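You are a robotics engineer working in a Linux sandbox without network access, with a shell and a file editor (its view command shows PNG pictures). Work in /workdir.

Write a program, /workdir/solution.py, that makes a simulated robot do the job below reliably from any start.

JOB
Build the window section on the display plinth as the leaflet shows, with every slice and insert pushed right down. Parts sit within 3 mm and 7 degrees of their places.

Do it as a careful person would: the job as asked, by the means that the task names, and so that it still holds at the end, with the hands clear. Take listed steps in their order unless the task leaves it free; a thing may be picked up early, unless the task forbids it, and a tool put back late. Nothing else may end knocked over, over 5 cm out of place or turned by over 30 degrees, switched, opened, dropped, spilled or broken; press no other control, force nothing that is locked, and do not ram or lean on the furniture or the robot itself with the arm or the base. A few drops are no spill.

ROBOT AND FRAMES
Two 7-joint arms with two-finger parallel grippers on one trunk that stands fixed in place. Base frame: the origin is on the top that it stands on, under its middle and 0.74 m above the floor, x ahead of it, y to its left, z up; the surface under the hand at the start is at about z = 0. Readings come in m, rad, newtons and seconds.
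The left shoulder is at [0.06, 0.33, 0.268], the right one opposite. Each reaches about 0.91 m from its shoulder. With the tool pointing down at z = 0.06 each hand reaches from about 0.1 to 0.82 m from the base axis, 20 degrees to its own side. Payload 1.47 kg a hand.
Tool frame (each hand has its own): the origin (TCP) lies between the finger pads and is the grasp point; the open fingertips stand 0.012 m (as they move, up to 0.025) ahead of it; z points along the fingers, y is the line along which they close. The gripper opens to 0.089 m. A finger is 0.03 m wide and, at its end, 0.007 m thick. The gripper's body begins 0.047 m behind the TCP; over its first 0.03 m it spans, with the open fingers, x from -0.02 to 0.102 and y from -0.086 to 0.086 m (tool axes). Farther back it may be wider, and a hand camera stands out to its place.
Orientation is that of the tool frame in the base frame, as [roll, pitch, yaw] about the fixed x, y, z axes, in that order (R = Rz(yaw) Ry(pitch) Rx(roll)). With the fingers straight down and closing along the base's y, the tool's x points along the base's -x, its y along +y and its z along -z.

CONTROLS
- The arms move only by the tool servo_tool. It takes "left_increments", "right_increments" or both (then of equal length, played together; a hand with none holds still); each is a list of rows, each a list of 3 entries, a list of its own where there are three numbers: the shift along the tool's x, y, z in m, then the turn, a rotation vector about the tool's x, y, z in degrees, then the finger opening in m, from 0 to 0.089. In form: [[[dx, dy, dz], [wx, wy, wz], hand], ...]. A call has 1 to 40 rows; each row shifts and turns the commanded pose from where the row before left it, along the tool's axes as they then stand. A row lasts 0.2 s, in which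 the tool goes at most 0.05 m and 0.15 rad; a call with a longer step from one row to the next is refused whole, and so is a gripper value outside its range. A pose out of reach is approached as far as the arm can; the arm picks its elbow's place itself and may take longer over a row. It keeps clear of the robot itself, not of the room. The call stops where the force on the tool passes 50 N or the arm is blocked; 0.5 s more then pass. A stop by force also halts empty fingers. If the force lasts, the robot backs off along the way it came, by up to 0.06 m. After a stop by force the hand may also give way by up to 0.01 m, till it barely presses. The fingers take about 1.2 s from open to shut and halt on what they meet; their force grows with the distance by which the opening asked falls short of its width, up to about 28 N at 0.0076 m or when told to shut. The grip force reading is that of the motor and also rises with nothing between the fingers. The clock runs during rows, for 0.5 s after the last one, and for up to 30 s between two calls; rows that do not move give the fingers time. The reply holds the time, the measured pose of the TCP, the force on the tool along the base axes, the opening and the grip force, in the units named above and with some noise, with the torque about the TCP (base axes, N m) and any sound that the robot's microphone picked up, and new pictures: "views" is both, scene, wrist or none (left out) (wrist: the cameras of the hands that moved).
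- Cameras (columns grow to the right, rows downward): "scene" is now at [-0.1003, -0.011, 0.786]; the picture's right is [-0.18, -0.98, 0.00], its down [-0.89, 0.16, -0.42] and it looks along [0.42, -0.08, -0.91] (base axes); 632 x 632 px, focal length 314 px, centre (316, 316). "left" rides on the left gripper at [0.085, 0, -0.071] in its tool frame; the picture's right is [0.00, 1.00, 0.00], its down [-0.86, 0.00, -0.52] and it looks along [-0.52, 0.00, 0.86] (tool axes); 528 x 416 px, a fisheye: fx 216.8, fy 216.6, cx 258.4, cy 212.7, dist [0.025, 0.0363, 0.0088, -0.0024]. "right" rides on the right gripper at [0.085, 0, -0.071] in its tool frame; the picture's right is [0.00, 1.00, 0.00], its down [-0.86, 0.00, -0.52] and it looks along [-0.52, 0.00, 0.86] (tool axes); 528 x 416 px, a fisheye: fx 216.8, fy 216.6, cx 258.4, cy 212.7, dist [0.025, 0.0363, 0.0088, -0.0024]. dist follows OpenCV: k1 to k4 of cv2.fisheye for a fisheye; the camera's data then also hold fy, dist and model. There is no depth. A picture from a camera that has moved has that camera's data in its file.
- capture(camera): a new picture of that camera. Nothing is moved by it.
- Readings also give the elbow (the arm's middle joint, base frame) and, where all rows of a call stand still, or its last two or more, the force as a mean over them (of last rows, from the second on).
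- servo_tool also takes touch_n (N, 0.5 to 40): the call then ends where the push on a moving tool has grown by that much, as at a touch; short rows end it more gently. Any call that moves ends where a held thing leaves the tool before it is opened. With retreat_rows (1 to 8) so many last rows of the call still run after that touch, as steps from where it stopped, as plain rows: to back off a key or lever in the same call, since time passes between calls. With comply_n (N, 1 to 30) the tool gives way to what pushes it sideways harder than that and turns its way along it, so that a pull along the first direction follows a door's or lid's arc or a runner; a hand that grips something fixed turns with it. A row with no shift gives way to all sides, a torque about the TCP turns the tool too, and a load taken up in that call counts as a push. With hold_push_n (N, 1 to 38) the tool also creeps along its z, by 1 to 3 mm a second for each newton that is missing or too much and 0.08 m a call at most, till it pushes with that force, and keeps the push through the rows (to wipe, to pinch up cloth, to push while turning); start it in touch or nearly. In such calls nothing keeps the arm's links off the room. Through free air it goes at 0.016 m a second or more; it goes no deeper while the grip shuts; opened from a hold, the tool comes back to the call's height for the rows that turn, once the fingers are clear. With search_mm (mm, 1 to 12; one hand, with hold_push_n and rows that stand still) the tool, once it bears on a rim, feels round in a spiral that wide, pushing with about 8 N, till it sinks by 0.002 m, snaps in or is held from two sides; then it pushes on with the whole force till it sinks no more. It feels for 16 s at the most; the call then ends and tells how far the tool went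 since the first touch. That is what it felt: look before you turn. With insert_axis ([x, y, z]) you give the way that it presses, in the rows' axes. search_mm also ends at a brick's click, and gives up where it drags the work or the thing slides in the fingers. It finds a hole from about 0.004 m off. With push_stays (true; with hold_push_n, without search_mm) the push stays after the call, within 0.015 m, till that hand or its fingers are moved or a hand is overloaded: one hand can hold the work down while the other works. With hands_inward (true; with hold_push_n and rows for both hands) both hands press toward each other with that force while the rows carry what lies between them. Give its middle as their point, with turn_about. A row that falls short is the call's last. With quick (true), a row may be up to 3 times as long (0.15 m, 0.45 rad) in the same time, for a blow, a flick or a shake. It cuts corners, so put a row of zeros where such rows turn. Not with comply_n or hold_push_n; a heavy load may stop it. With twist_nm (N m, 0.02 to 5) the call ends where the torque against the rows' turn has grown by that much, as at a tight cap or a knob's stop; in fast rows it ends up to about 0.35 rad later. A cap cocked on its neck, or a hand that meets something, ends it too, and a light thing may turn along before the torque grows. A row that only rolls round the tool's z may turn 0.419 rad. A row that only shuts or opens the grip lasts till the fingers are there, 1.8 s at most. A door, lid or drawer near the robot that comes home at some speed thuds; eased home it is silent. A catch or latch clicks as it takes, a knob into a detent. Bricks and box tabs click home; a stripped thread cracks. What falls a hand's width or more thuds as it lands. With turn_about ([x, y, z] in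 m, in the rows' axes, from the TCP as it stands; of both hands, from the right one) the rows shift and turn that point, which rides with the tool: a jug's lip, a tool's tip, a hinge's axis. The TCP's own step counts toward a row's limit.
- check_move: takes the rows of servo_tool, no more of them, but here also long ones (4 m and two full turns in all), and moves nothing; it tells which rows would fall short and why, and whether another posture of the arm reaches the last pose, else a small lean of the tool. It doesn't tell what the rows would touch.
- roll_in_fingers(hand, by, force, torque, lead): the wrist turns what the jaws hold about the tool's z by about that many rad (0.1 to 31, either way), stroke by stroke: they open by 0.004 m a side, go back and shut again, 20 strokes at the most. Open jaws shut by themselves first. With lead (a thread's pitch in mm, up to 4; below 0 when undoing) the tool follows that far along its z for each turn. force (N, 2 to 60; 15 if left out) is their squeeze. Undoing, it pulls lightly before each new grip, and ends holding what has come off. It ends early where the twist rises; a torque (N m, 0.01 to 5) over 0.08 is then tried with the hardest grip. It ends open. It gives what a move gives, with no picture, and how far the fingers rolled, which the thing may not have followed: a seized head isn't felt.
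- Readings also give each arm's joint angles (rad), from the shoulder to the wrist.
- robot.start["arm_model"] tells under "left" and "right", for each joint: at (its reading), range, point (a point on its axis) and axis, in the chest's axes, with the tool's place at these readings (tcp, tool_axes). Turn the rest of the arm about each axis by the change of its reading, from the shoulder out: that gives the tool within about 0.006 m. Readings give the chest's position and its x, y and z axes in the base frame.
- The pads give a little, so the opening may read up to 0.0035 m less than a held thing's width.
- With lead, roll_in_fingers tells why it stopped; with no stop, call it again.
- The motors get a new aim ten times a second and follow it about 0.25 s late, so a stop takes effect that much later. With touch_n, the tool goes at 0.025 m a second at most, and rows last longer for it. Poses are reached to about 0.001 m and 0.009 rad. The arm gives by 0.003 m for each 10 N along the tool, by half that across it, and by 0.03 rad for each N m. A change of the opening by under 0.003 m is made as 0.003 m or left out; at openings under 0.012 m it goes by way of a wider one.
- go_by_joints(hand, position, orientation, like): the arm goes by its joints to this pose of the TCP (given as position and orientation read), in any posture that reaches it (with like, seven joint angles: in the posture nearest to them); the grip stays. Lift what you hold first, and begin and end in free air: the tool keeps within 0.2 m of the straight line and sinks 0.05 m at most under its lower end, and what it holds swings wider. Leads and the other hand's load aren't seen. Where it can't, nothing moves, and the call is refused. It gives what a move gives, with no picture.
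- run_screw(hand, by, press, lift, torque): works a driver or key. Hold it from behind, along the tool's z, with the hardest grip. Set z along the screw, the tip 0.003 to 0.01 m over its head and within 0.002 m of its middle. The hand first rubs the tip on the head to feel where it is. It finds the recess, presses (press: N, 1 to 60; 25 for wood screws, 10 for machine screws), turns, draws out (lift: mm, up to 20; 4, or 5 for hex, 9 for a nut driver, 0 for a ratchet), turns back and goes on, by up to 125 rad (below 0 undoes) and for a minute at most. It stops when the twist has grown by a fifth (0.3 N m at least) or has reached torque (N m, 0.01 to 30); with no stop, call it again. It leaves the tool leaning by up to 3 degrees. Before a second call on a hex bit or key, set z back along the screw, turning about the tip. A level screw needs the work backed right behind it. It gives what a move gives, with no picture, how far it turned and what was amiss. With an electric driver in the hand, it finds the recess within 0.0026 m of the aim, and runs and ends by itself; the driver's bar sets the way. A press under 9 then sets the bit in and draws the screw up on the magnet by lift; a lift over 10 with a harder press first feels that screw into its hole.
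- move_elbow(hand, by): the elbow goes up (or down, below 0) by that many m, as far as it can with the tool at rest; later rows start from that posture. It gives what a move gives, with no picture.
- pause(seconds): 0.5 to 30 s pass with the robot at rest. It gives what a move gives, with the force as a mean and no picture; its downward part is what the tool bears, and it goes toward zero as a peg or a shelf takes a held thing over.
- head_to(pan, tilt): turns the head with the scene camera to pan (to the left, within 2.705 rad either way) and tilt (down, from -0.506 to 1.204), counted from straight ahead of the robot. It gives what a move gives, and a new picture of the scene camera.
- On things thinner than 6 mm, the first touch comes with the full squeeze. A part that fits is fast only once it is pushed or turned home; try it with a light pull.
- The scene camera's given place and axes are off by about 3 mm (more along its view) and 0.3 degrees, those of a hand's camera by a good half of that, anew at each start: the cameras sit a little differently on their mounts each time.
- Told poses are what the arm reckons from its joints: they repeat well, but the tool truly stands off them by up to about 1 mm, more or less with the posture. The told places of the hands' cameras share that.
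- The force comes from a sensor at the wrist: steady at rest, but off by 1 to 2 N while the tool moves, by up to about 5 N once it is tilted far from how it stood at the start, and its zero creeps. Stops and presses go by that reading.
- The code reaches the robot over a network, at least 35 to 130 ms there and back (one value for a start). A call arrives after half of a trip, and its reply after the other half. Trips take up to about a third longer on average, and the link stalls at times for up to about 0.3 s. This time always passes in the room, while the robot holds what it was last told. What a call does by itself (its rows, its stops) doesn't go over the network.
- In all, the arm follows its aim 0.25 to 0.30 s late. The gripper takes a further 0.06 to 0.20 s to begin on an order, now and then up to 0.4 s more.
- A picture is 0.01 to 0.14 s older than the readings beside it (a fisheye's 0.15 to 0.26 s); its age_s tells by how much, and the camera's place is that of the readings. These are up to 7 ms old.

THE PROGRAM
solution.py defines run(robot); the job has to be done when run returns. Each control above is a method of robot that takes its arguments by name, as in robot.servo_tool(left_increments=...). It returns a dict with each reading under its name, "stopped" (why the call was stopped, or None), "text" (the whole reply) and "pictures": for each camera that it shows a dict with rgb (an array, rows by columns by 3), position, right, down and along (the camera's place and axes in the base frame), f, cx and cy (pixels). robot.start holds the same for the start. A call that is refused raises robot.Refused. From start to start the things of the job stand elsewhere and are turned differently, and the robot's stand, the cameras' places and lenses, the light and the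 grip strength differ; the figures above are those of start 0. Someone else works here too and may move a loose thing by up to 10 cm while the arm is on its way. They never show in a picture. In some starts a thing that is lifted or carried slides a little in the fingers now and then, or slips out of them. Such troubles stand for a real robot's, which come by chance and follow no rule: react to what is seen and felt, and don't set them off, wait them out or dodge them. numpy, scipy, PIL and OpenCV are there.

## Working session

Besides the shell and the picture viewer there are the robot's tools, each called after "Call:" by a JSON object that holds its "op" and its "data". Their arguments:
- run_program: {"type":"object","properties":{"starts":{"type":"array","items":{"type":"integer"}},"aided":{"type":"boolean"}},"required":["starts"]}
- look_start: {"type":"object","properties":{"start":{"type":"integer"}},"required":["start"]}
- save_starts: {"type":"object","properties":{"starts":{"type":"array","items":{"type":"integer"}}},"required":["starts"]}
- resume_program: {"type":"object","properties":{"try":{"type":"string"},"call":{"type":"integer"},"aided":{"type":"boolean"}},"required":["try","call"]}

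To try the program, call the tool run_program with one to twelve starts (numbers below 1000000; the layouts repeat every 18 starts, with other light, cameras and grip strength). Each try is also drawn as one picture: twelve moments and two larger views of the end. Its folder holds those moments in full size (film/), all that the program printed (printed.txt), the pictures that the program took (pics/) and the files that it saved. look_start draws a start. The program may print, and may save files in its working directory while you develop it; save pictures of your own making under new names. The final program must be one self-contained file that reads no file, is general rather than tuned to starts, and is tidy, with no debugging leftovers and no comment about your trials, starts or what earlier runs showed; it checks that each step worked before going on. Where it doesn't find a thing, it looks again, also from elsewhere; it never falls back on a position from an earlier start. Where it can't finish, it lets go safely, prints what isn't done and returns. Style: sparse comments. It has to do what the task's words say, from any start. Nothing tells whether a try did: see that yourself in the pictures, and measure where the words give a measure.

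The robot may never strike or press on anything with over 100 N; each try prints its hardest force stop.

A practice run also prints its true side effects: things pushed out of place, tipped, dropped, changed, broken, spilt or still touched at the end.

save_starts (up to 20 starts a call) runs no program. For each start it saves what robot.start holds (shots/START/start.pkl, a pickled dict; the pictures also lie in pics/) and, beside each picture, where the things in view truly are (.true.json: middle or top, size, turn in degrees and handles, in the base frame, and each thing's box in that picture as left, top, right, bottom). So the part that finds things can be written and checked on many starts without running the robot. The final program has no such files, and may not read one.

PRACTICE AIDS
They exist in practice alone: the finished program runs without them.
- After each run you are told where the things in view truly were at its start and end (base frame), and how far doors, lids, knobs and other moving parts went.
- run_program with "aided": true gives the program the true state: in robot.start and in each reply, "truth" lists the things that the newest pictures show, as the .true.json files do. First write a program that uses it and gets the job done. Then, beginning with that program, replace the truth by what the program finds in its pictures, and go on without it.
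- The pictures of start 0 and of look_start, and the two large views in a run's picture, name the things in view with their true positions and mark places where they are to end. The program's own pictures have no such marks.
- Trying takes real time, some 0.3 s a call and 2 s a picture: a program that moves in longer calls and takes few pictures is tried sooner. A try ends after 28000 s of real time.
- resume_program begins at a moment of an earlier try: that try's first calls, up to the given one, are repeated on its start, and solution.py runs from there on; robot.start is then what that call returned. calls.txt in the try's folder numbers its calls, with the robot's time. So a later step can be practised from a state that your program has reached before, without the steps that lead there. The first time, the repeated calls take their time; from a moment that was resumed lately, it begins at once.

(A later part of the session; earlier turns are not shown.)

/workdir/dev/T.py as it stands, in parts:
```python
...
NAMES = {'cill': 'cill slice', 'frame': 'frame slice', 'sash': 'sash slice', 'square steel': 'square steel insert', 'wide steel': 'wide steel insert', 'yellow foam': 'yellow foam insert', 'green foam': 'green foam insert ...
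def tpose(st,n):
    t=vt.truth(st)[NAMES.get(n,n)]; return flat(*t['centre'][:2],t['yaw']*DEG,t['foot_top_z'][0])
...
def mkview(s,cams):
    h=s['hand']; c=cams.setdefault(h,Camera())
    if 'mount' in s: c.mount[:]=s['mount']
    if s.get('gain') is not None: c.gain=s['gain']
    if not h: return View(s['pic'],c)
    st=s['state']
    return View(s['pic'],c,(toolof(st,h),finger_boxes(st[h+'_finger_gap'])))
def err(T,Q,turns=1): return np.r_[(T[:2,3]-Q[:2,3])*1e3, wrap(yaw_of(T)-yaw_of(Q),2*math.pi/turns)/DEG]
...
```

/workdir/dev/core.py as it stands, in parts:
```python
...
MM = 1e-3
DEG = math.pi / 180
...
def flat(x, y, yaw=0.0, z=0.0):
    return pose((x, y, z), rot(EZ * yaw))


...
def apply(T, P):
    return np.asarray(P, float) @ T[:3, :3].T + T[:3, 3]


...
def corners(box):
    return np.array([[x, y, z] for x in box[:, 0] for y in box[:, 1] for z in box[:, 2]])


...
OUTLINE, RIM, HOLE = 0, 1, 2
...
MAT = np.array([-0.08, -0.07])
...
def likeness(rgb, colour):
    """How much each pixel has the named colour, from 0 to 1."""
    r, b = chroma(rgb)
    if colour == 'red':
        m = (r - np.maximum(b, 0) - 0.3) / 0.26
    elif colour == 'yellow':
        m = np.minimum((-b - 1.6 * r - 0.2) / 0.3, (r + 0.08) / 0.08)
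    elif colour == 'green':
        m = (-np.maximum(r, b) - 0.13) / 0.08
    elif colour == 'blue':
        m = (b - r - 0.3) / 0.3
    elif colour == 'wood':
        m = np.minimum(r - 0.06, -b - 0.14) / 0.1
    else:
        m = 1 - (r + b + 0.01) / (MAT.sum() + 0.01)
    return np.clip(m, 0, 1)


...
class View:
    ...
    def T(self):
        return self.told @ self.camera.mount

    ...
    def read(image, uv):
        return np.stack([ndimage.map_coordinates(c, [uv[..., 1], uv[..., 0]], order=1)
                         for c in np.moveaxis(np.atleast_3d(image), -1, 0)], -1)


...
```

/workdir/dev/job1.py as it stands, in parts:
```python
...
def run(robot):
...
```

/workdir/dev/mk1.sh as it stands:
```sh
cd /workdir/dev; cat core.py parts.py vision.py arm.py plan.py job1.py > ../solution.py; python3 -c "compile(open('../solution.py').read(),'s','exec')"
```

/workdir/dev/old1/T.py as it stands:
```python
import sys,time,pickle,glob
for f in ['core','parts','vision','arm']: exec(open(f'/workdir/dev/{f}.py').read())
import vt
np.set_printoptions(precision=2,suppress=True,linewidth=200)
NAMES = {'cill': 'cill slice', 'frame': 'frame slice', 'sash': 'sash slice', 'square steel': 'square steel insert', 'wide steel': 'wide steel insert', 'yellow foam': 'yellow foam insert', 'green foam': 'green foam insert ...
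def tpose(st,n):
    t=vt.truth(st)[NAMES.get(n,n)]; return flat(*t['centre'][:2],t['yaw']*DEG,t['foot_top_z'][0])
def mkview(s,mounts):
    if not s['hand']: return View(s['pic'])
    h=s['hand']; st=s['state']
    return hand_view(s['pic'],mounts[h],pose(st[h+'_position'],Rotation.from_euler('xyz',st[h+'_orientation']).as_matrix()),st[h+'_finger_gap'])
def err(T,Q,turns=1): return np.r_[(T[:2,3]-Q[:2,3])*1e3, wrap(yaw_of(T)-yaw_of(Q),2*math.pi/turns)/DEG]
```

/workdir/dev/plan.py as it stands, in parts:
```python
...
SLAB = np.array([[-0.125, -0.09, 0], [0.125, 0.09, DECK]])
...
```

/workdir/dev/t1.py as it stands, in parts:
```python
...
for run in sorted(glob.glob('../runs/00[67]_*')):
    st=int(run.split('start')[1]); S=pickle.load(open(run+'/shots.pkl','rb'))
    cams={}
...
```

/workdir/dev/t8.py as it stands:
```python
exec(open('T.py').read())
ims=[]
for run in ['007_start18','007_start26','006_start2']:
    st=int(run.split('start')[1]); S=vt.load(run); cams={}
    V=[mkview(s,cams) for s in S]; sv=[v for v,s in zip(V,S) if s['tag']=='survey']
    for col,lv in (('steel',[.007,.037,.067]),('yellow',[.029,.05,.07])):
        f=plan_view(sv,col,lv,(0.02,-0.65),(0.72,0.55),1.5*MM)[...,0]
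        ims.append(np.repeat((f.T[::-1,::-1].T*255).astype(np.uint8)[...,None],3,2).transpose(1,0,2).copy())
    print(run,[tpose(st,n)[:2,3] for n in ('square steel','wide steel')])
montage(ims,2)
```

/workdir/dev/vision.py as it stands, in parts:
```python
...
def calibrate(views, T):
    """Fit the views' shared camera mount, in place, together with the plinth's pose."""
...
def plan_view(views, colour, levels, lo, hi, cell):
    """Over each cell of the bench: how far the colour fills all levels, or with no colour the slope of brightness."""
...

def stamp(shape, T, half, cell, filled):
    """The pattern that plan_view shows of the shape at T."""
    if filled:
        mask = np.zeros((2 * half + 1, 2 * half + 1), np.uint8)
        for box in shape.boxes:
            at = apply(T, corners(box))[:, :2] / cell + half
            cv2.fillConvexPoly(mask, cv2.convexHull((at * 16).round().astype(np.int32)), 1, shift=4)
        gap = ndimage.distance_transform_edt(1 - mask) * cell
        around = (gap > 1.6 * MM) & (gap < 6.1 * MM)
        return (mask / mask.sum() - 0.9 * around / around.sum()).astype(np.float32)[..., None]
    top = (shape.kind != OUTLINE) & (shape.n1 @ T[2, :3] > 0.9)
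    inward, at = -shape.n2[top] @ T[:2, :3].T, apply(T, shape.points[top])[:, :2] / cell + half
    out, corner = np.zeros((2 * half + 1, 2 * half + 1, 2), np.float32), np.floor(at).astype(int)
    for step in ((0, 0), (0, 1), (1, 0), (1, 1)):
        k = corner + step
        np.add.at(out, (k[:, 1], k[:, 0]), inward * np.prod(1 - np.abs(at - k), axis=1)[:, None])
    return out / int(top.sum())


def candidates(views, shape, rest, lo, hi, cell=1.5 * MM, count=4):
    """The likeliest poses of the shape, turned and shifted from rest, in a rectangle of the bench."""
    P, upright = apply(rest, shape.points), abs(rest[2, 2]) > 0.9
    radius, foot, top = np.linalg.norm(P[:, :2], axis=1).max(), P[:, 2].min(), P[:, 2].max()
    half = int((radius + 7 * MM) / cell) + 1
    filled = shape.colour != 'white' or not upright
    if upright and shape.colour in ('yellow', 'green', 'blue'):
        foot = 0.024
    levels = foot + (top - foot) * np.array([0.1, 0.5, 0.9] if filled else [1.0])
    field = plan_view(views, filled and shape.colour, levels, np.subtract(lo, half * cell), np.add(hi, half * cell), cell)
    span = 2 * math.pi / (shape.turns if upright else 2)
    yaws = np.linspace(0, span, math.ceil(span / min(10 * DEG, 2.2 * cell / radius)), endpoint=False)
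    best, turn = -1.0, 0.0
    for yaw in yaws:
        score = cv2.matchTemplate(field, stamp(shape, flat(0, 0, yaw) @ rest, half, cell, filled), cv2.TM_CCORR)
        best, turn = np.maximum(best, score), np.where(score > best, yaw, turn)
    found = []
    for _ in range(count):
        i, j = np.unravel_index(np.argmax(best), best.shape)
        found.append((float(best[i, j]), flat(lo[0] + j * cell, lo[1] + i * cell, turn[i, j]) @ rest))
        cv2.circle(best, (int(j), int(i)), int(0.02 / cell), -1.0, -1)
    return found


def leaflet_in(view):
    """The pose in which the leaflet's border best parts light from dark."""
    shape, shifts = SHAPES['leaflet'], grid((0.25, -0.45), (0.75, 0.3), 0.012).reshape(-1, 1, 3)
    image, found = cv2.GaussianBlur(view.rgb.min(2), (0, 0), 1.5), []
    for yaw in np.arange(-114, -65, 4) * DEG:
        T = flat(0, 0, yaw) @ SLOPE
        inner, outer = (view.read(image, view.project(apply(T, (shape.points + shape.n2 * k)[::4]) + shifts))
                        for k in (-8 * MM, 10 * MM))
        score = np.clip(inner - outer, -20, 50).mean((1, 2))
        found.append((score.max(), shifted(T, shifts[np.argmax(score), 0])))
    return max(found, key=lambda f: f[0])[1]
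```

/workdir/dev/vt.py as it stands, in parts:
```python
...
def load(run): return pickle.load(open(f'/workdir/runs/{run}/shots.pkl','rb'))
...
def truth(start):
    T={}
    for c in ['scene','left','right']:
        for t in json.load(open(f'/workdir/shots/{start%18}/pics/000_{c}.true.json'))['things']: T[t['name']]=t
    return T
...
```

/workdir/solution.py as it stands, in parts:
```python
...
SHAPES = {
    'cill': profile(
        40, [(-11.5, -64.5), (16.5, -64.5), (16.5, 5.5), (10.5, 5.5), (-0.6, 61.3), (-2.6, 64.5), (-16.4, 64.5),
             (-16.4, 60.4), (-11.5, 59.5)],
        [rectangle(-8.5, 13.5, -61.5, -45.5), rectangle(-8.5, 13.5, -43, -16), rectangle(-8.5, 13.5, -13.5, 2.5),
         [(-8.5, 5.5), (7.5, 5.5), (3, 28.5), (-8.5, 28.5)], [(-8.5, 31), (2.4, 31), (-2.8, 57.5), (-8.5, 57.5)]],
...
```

View /workdir/v/a.png

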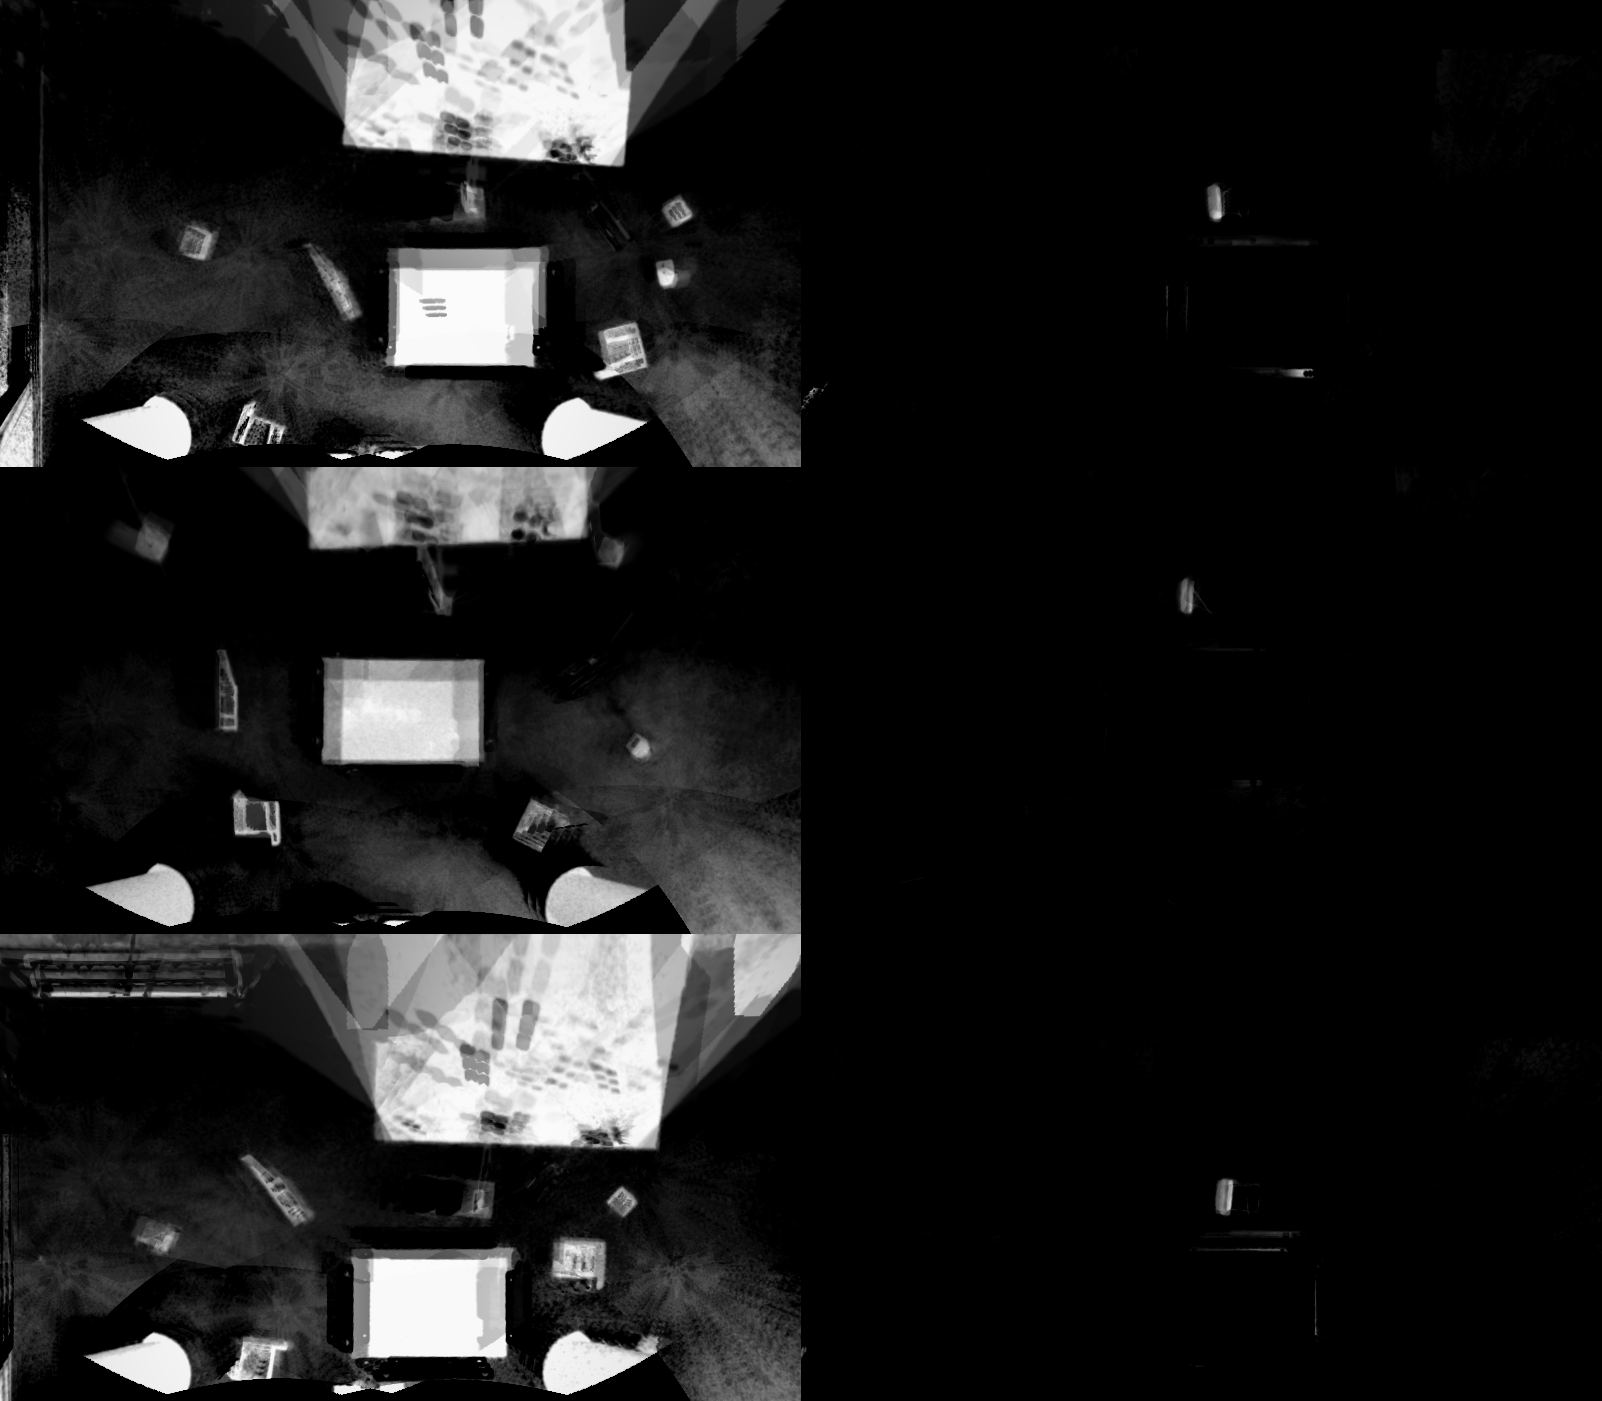

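```bash
cd /workdir/dev; python3 - <<'E'
s=open('vision.py').read()
s=s.replace('''def stamp(shape, T, half, cell, filled):
    """The pattern that plan_view shows of the shape at T."""''','''def stamps(shape, T, half, cell, filled):
    """The patterns that plan_view shows of the shape at T: its footprint against each side, or its top's edges."""''')
s=s.replace('''        around = (gap > 1.6 * MM) & (gap < 6.1 * MM)
        return (mask / mask.sum() - 0.9 * around / around.sum()).astype(np.float32)[..., None]
''','''        y, x = np.indices(mask.shape) - half
        quarter = (np.arctan2(y, x) - math.atan2(T[1, :3].sum(), T[0, :3].sum())) // (math.pi / 2) % 4
        sides = [(gap > 1.6 * MM) & (gap < 6.1 * MM) & (quarter == k) for k in range(4)]
        return [(mask / mask.sum() - side / side.sum()).astype(np.float32) for side in sides]
''')
s=s.replace("    return out / int(top.sum())\n","    return [out / int(top.sum())]\n")
s=s.replace('''        score = cv2.matchTemplate(field, stamp(shape, flat(0, 0, yaw) @ rest, half, cell, filled), cv2.TM_CCORR)
''','''        patterns = stamps(shape, flat(0, 0, yaw) @ rest, half, cell, filled)
        score = np.sort([cv2.matchTemplate(field, p, cv2.TM_CCORR) for p in patterns], 0)[:2].mean(0)
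''')
s=s.replace("        quarter = (np.arctan2(y, x) - math.atan2(T[1, :3].sum(), T[0, :3].sum())) // (math.pi / 2) % 4\n","        quarter = (np.arctan2(y, x) - math.atan2(T[1, :3].sum(), T[0, :3].sum())) // (math.pi / 2) % 4\n")
open('vision.py','w').write(s)
s=open('t1.py').read()
s=s.replace("st=int(run.split('start')[1]);","st=int(run.split('start')[1]); fulltruth(run);")
open('t1.py','w').write(s)
s=open('T.py').read()
s+='''
_truth=vt.truth
def fulltruth(run):
    st=int(run.split('start')[1]); T=_truth(st)
    for s in pickle.load(open(run+'/shots.pkl','rb')):
        for t in s.get('state',{}).get('truth',[]): T.setdefault(t['name'],t)
    vt.truth=lambda st: T
'''
open('T.py','w').write(s)
E
python3 t1.py | grep -v plinth
```

```text
   squa: 0.26/0.32 0.20/0.16 0.20/0.59* wide: 0.29/0.19 0.21/0.10 0.21/0.24 yell: 0.16/0.54* 0.12/0.31 0.11/0.33 gree: 0.35/0.55* 0.17/0.22 0.11/0.28 
   brid: 0.40/0.44* 0.02/0.17 0.02/0.19 bead: 0.74/0.77* 0.67/0.32 0.63/0.48 hold: 0.48/0.49* 0.36/0.27 0.28/0.14  16
   squa: 0.31/0.66* 0.31/0.17 0.29/0.11 wide: 0.29/0.28 0.28/0.45 0.25/0.15 yell: 0.26/0.68* 0.10/0.44 0.08/0.20 gree: 0.50/0.56* 0.22/0.19 0.15/0.19 
   brid: 0.28/0.44* 0.00/0.15 0.00/0.20 bead: 0.60/0.34 0.54/0.33 0.53/0.30 hold: 0.57/0.66* 0.38/0.43 0.29/0.18  15
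   squa: 0.40/0.29 0.30/0.55* 0.26/0.21 wide: 0.38/0.18 0.32/0.26 0.22/0.18 yell: 0.24/0.53 0.20/0.55* 0.15/0.50 gree: 0.34/0.50* 0.18/0.17 0.09/0.24 
   brid: 0.37/0.43* 0.03/0.16 0.01/0.18 bead: 0.81/0.71* 0.68/0.41 0.61/0.40 hold: 0.52/0.50* 0.37/0.26 0.30/0.12  15
   squa: 0.34/0.30 0.23/0.71* 0.22/0.37 wide: 0.30/0.18 0.26/0.27 0.23/0.29 yell: 0.17/0.19 0.17/0.19 0.15/0.32 gree: 0.39/0.59* 0.21/0.41 0.09/0.29 
   brid: 0.30/0.42? 0.05/0.36 0.04/0.41 bead: 0.79/0.72* 0.37/0.29 0.36/0.16 hold: 0.45/0.63* 0.31/0.28 0.29/0.27  15
   squa: 0.35/0.20 0.30/0.32 0.27/0.30 wide: 0.37/0.15 0.26/0.72* 0.24/0.29 yell: 0.19/0.17 0.17/0.17 0.13/0.16 gree: 0.38/0.54* 0.23/0.31 0.05/0.29 
   brid: 0.36/0.56* 0.04/0.21 0.04/0.33 bead: 0.75/0.85* 0.50/0.31 0.50/0.45 hold: 0.47/0.60* 0.29/0.33 0.29/0.34  14
   squa: 0.25/0.21 0.18/0.33 0.18/0.31 wide: 0.22/0.16 0.19/0.30 0.19/0.26 yell: 0.13/0.43? 0.09/0.33 0.04/0.30 gree: 0.38/0.57* 0.21/0.28 0.07/0.40 
   brid: 0.34/0.53* 0.04/0.27 0.00/0.16 bead: 0.85/0.81* 0.60/0.30 0.56/0.48 hold: 0.38/0.60* 0.28/0.22 0.27/0.23  14
   squa: 0.40/0.19 0.30/0.10 0.23/0.25 wide: 0.39/0.13 0.26/0.28 0.25/0.24 yell: 0.32/0.34? 0.29/0.18 0.27/0.25 gree: 0.35/0.57* 0.21/0.19 0.07/0.28 
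   brid: 0.31/0.45* 0.03/0.23 0.00/0.22 bead: 0.83/0.89* 0.65/0.36 0.59/0.43 hold: 0.44/0.48* 0.30/0.18 0.28/0.27  15
   squa: 0.40/0.20 0.25/0.17 0.23/0.56* wide: 0.32/0.13 0.32/0.65* 0.25/0.22 yell: 0.22/0.44* 0.10/0.21 0.09/0.22 gree: 0.35/0.37* 0.21/0.15 0.06/0.21 
   brid: 0.25/0.43* 0.01/0.15 0.00/0.08 bead: 0.77/0.71* 0.62/0.31 0.59/0.48 hold: 0.44/0.40* 0.31/0.25 0.25/0.24  14
   squa: 0.42/0.26 0.22/0.15 0.21/0.68* wide: 0.34/0.16 0.22/0.43 0.20/0.23 yell: 0.18/0.28 0.17/0.49 0.16/0.19 gree: 0.43/0.49* 0.23/0.36 0.08/0.32 
   brid: 0.19/0.52* 0.01/0.34 0.00/0.14 bead: 0.79/0.85? 0.54/0.19 0.50/0.22 hold: 0.47/0.68* 0.30/0.42 0.28/0.35  15
   squa: 0.33/0.20 0.24/0.75* 0.23/0.12 wide: 0.31/0.11 0.27/0.30 0.25/0.69* yell: 0.13/0.50* 0.08/0.17 0.07/0.17 gree: 0.41/0.56* 0.24/0.27 0.10/0.25 
   brid: 0.44/0.55* 0.06/0.22 0.02/0.33 bead: 0.81/0.78* 0.58/0.55 0.55/0.38 hold: 0.44/0.62* 0.28/0.36 0.27/0.20  15<string>:84: RuntimeWarning: invalid value encountered in divide
```

```bash
cd /workdir/dev; python3 - <<'E'
s=open('core.py').read()
s=s.replace("m = np.minimum((-b - 1.6 * r - 0.2) / 0.3, (r + 0.08) / 0.08)","m = np.min([(-b - 2.7 * r) / 0.15, (-b - 0.2) / 0.12, (r + 0.06) / 0.06], 0)")
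s=s.replace("        m = 1 - (r + b + 0.01) / (MAT.sum() + 0.01)\n","        r, b = r - MAT[0], b - MAT[1]\n        m = np.maximum((r + b - 0.015) / 0.1, (np.abs(r - b) - 0.05) / 0.07)\n")
s=s.replace('"""How much each pixel has the named colour, from 0 to 1."""','"""How much each pixel has the named colour, from 0 to 1; white and steel are what differs from the mat."""')
open('core.py','w').write(s)
s=open('vision.py').read()
s=s.replace("side / side.sum()).astype","side / max(side.sum(), 1)).astype")
open('vision.py','w').write(s)
E
python3 t1.py | grep -v plinth | grep squa; python3 t8.py
```

```text
   squa: 0.43/0.24 0.33/0.59* 0.31/0.16 wide: 0.42/0.12 0.29/0.25 0.26/0.17 yell: 0.31/0.56* 0.11/0.30 0.10/0.17 gree: 0.35/0.55* 0.17/0.22 0.11/0.28 
   squa: 0.42/0.36 0.42/0.66* 0.35/0.31 wide: 0.42/0.23 0.38/0.28 0.27/0.30 yell: 0.52/0.68* 0.16/0.21 0.15/0.21 gree: 0.50/0.56* 0.22/0.19 0.15/0.19 
   squa: 0.55/0.29 0.44/0.55* 0.32/0.21 wide: 0.52/0.18 0.45/0.21 0.29/0.27 yell: 0.36/0.56* 0.28/0.52 0.17/0.43 gree: 0.34/0.50* 0.18/0.17 0.09/0.24 
   squa: 0.47/0.30 0.30/0.70* 0.27/0.14 wide: 0.42/0.18 0.33/0.35 0.31/0.28 yell: 0.34/0.59* 0.22/0.18 0.22/0.17 gree: 0.39/0.59* 0.21/0.41 0.09/0.29 
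   squa: 0.50/0.21 0.35/0.32 0.31/0.30 wide: 0.51/0.16 0.31/0.28 0.30/0.72* yell: 0.28/0.64* 0.24/0.17 0.22/0.17 gree: 0.38/0.54* 0.23/0.31 0.05/0.29 
   squa: 0.45/0.21 0.29/0.17 0.24/0.32 wide: 0.40/0.16 0.36/0.23 0.30/0.20 yell: 0.31/0.53* 0.11/0.20 0.08/0.22 gree: 0.38/0.57* 0.21/0.28 0.07/0.40 
   squa: 0.53/0.18 0.27/0.12 0.27/0.19 wide: 0.51/0.15 0.28/0.18 0.27/0.22 yell: 0.42/0.56* 0.30/0.25 0.27/0.19 gree: 0.35/0.57* 0.21/0.19 0.07/0.28 
   squa: 0.52/0.20 0.32/0.56* 0.30/0.15 wide: 0.44/0.19 0.37/0.65* 0.32/0.17 yell: 0.38/0.46* 0.18/0.23 0.16/0.15 gree: 0.35/0.37* 0.21/0.15 0.06/0.21 
   squa: 0.50/0.26 0.43/0.68* 0.27/0.15 wide: 0.46/0.16 0.38/0.34 0.31/0.31 yell: 0.28/0.59* 0.22/0.20 0.21/0.19 gree: 0.43/0.49* 0.23/0.36 0.08/0.32 
   squa: 0.48/0.16 0.34/0.31 0.30/0.28 wide: 0.45/0.15 0.42/0.29 0.31/0.69* yell: 0.35/0.51* 0.16/0.17 0.12/0.16 gree: 0.41/0.56* 0.24/0.27 0.10/0.25 
007_start18 [array([ 0.4 , -0.47]), array([0.35, 0.26])]
007_start26 [array([ 0.59, -0.36]), array([0.6 , 0.33])]
006_start2 [array([ 0.32, -0.38]), array([0.27, 0.32])]
```

View /workdir/v/a.png

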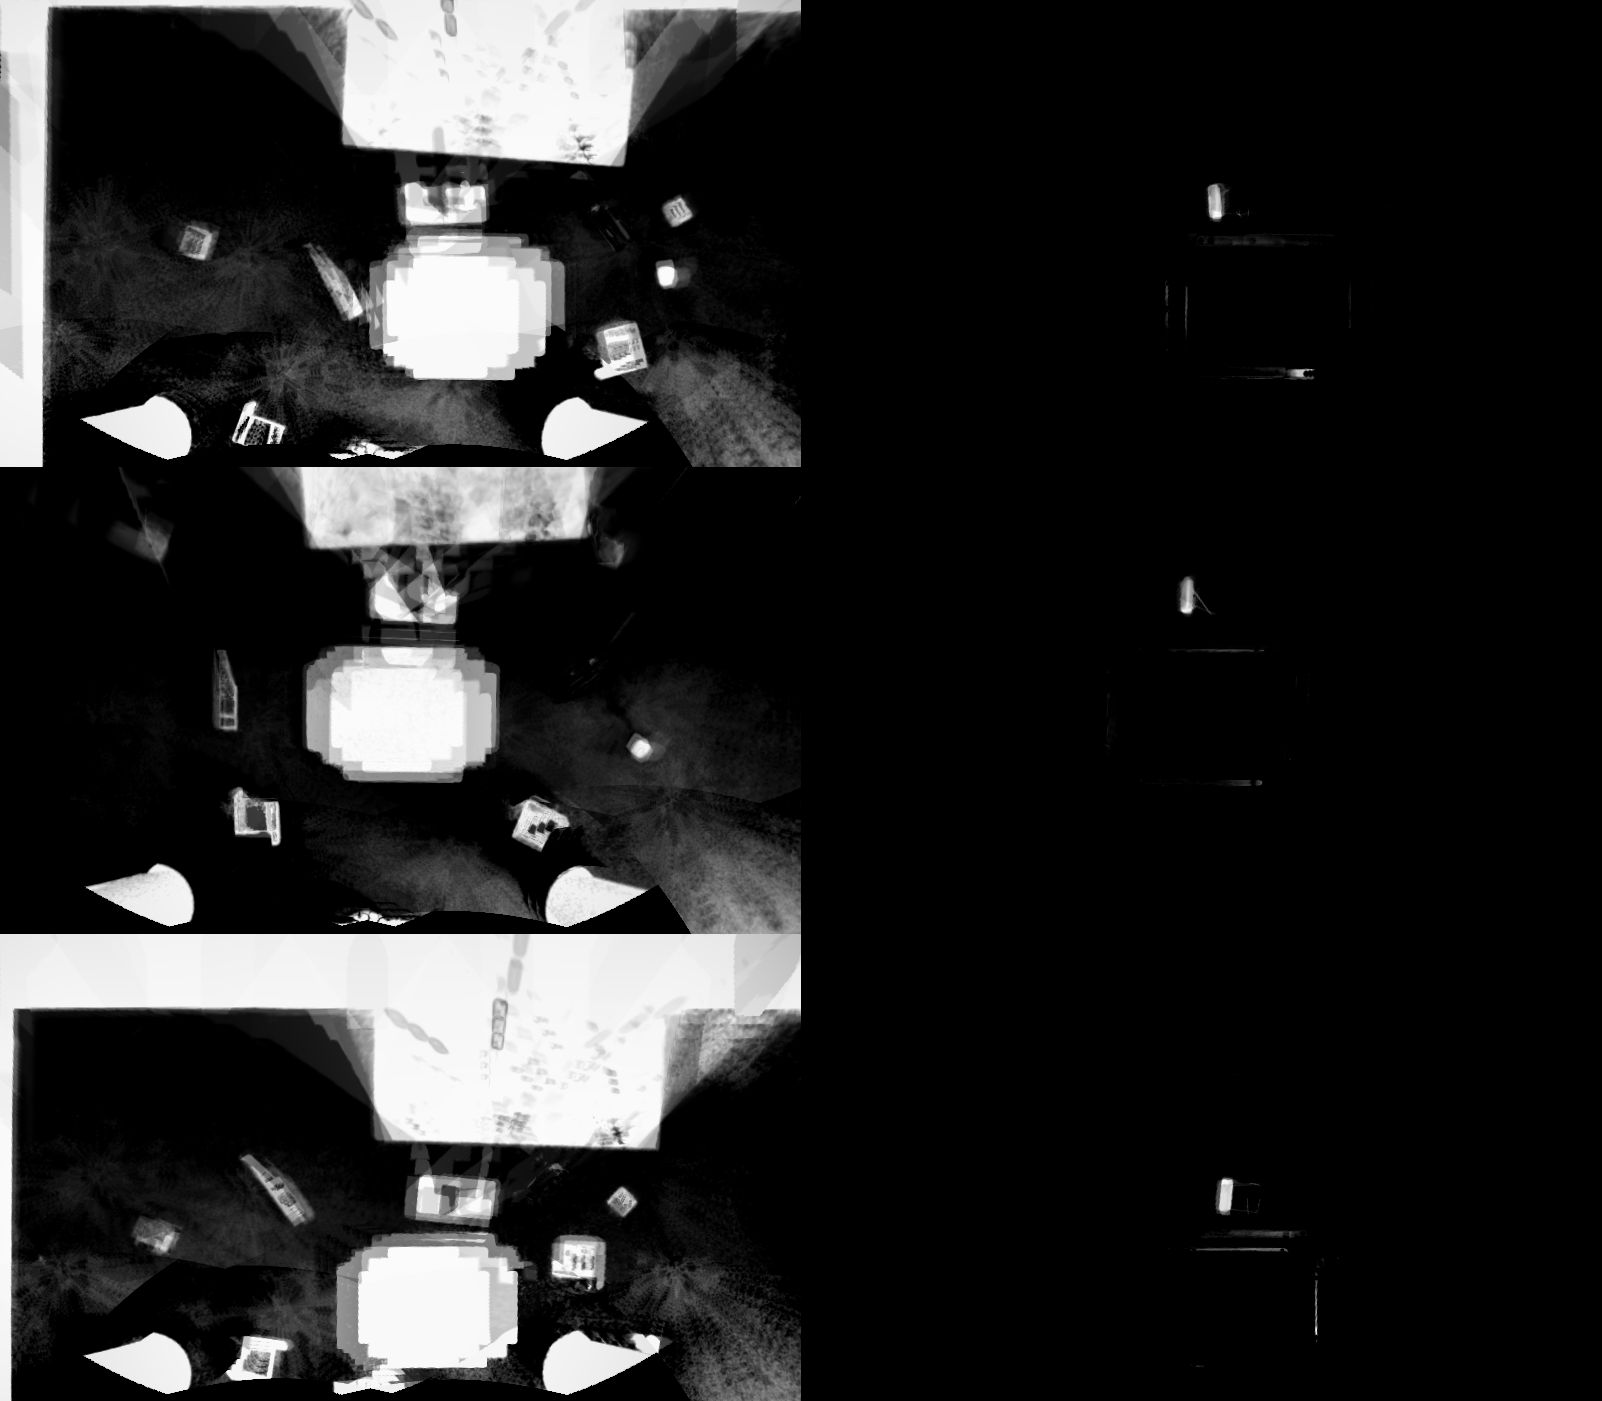

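```bash
cd /workdir/dev; python3 - <<'E'
s=open('vision.py').read()
a=s.index("def stamps(")
b=s.index("def leaflet_in")
s=s[:a]+'''def footprint(things, origin, size, cell):
    mask = np.zeros(size, np.uint8)
    for T, boxes in things:
        for box in boxes:
            at = (apply(T, corners(box))[:, :2] - origin) / cell
            cv2.fillConvexPoly(mask, cv2.convexHull((at * 16).round().astype(np.int32)), 1, shift=4)
    return mask


def stamps(shape, T, half, cell, filled):
    """The patterns that plan_view shows of the shape at T: its footprint against each side, or its top's edges."""
    if filled:
        mask = footprint([(T, shape.boxes)], -half * cell, (2 * half + 1, 2 * half + 1), cell)
        gap = ndimage.distance_transform_edt(1 - mask) * cell
        y, x = np.indices(mask.shape) - half
        quarter = (np.arctan2(y, x) - math.atan2(T[1, :3].sum(), T[0, :3].sum())) // (math.pi / 2) % 4
        sides = [(gap > 1.6 * MM) & (gap < 6.1 * MM) & (quarter == k) for k in range(4)]
        return [(mask / mask.sum() - side / max(side.sum(), 1)).astype(np.float32) for side in sides]
    top = (shape.kind != OUTLINE) & (shape.n1 @ T[2, :3] > 0.9)
    inward, at = -shape.n2[top] @ T[:2, :3].T, apply(T, shape.points[top])[:, :2] / cell + half
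    out, corner = np.zeros((2 * half + 1, 2 * half + 1, 2), np.float32), np.floor(at).astype(int)
    for step in ((0, 0), (0, 1), (1, 0), (1, 1)):
        k = corner + step
        np.add.at(out, (k[:, 1], k[:, 0]), inward * np.prod(1 - np.abs(at - k), axis=1)[:, None])
    return [out / int(top.sum())]


def candidates(views, shape, rest, lo, hi, taken=(), cell=1.5 * MM, count=4, filled=None):
    """The likeliest poses of the shape, turned and shifted from rest, in a rectangle of the bench."""
    P, upright = apply(rest, shape.points), abs(rest[2, 2]) > 0.9
    radius, foot, top = np.linalg.norm(P[:, :2], axis=1).max(), P[:, 2].min(), P[:, 2].max()
    half = int((radius + 7 * MM) / cell) + 1
    if filled is None: filled = shape.colour != 'white' or not upright
    if upright and shape.colour in ('yellow', 'green', 'blue'):
        foot = 0.024
    levels = foot + (top - foot) * np.array([0.1, 0.5, 0.9] if filled else [1.0])
    field = plan_view(views, filled and shape.colour, levels, np.subtract(lo, half * cell), np.add(hi, half * cell), cell)
    span = 2 * math.pi / (shape.turns if upright else 2)
    yaws = np.linspace(0, span, math.ceil(span / min(10 * DEG, 2.2 * cell / radius)), endpoint=False)
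    best, turn = -1.0, 0.0
    for yaw in yaws:
        patterns = stamps(shape, flat(0, 0, yaw) @ rest, half, cell, filled)
        score = np.sort([cv2.matchTemplate(field, p, cv2.TM_CCORR) for p in patterns], 0)[:2].mean(0)
        best, turn = np.maximum(best, score), np.where(score > best, yaw, turn)
    best[footprint(taken, lo, best.shape, cell) > 0] = -1
    found = []
    for _ in range(count):
        i, j = np.unravel_index(np.argmax(best), best.shape)
        found.append((float(best[i, j]), flat(lo[0] + j * cell, lo[1] + i * cell, turn[i, j]) @ rest))
        cv2.circle(best, (int(j), int(i)), int(0.02 / cell), -1.0, -1)
    return found


'''+s[b:]
open('vision.py','w').write(s)
s=open('core.py').read()
s=s.replace('''        r, b = r - MAT[0], b - MAT[1]
        m = np.maximum((r + b - 0.015) / 0.1, (np.abs(r - b) - 0.05) / 0.07)
''','''        r, b = r - MAT[0], b - MAT[1]
        m = 0.4 + np.maximum(r + b, 2 * np.abs(r - b) - 0.16) / 0.2
''')
open('core.py','w').write(s)
E
cat > t9.py <<'E'
exec(open('T.py').read())
for run in sorted(glob.glob('../runs/00[67]_*')):
    st=int(run.split('start')[1]); fulltruth(run); S=pickle.load(open(run+'/shots.pkl','rb'))
    cams={}
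    V=[mkview(s,cams) for s in S]
    P=candidates(V[:1],SHAPES['plinth'],np.eye(4),(0.05,-0.35),(0.55,0.35),cell=3*MM,count=1)[0][1]
    for h in ('left','right'):
        vs=[v for v,s in zip(V,S) if s['hand']==h and s['tag']=='calib']
        if vs: P=calibrate(vs,candidates(vs,SHAPES['plinth'],np.eye(4),P[:2,3]-.03,P[:2,3]+.03,count=1)[0][1])
    sv=[v for v,s in zip(V,S) if s['tag']=='survey']
    taken=[(leaflet_in(V[0]),SHAPES['leaflet'].boxes),(P,SLAB)]+[(tpose(st,n),SHAPES[n].boxes) for n in ('cill','frame','sash','glazing','bead','holder') if NAMES[n] in vt.truth(st)]
    out=f'{st}'
    for n in ['square steel','wide steel']:
        sh=SHAPES[n]; Q=tpose(st,n)
        for filled in (False,True):
            C=candidates(sv,sh,np.eye(4),(0.02,-0.65),(0.72,0.55),taken,count=4,filled=filled)
            out+=' |'
            for sc,T in C[:3]:
                e=err(T,Q,sh.turns); ok=np.hypot(*e[:2])<6
                out+=f' {sc:.2f}'+(('*' if abs(e[2])<12 else '?') if ok else '')
    print(out)
E
python3 t9.py
```

```text
14 | 0.69* 0.57 0.43 | 0.21 0.20* 0.18 | 0.65* 0.63 0.51 | 0.20 0.18 0.16
2 | 0.68* 0.50 0.46 | 0.23 0.23* 0.22 | 0.62* 0.51 0.49 | 0.25 0.24 0.20
18 | 0.69* 0.52 0.48 | 0.26* 0.20 0.18 | 0.63* 0.59 0.51 | 0.28 0.24 0.19
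21 | 0.65* 0.51 0.43 | 0.19 0.18? 0.18 | 0.52* 0.48 0.45 | 0.22 0.21 0.19
23 | 0.73* 0.50 0.49 | 0.23 0.22 0.19 | 0.59* 0.46 0.44 | 0.25 0.24* 0.21
26 | 0.59* 0.45 0.42 | 0.22 0.20 0.17? | 0.58 0.55 0.49* | 0.26 0.18? 0.18
29 | 0.78* 0.54 0.51 | 0.19 0.19 0.17 | 0.62* 0.58 0.55 | 0.24 0.19 0.19
30 | 0.75* 0.55 0.46 | 0.24 0.21 0.18* | 0.61 0.60 0.53 | 0.29* 0.20 0.19
31 | 0.67* 0.53 0.44 | 0.36* 0.26 0.17 | 0.60* 0.47 0.47 | 0.38 0.26 0.22?
33 | 0.73* 0.51 0.49 | 0.24 0.20* 0.19 | 0.63 0.61 0.47 | 0.26 0.20? 0.17
```

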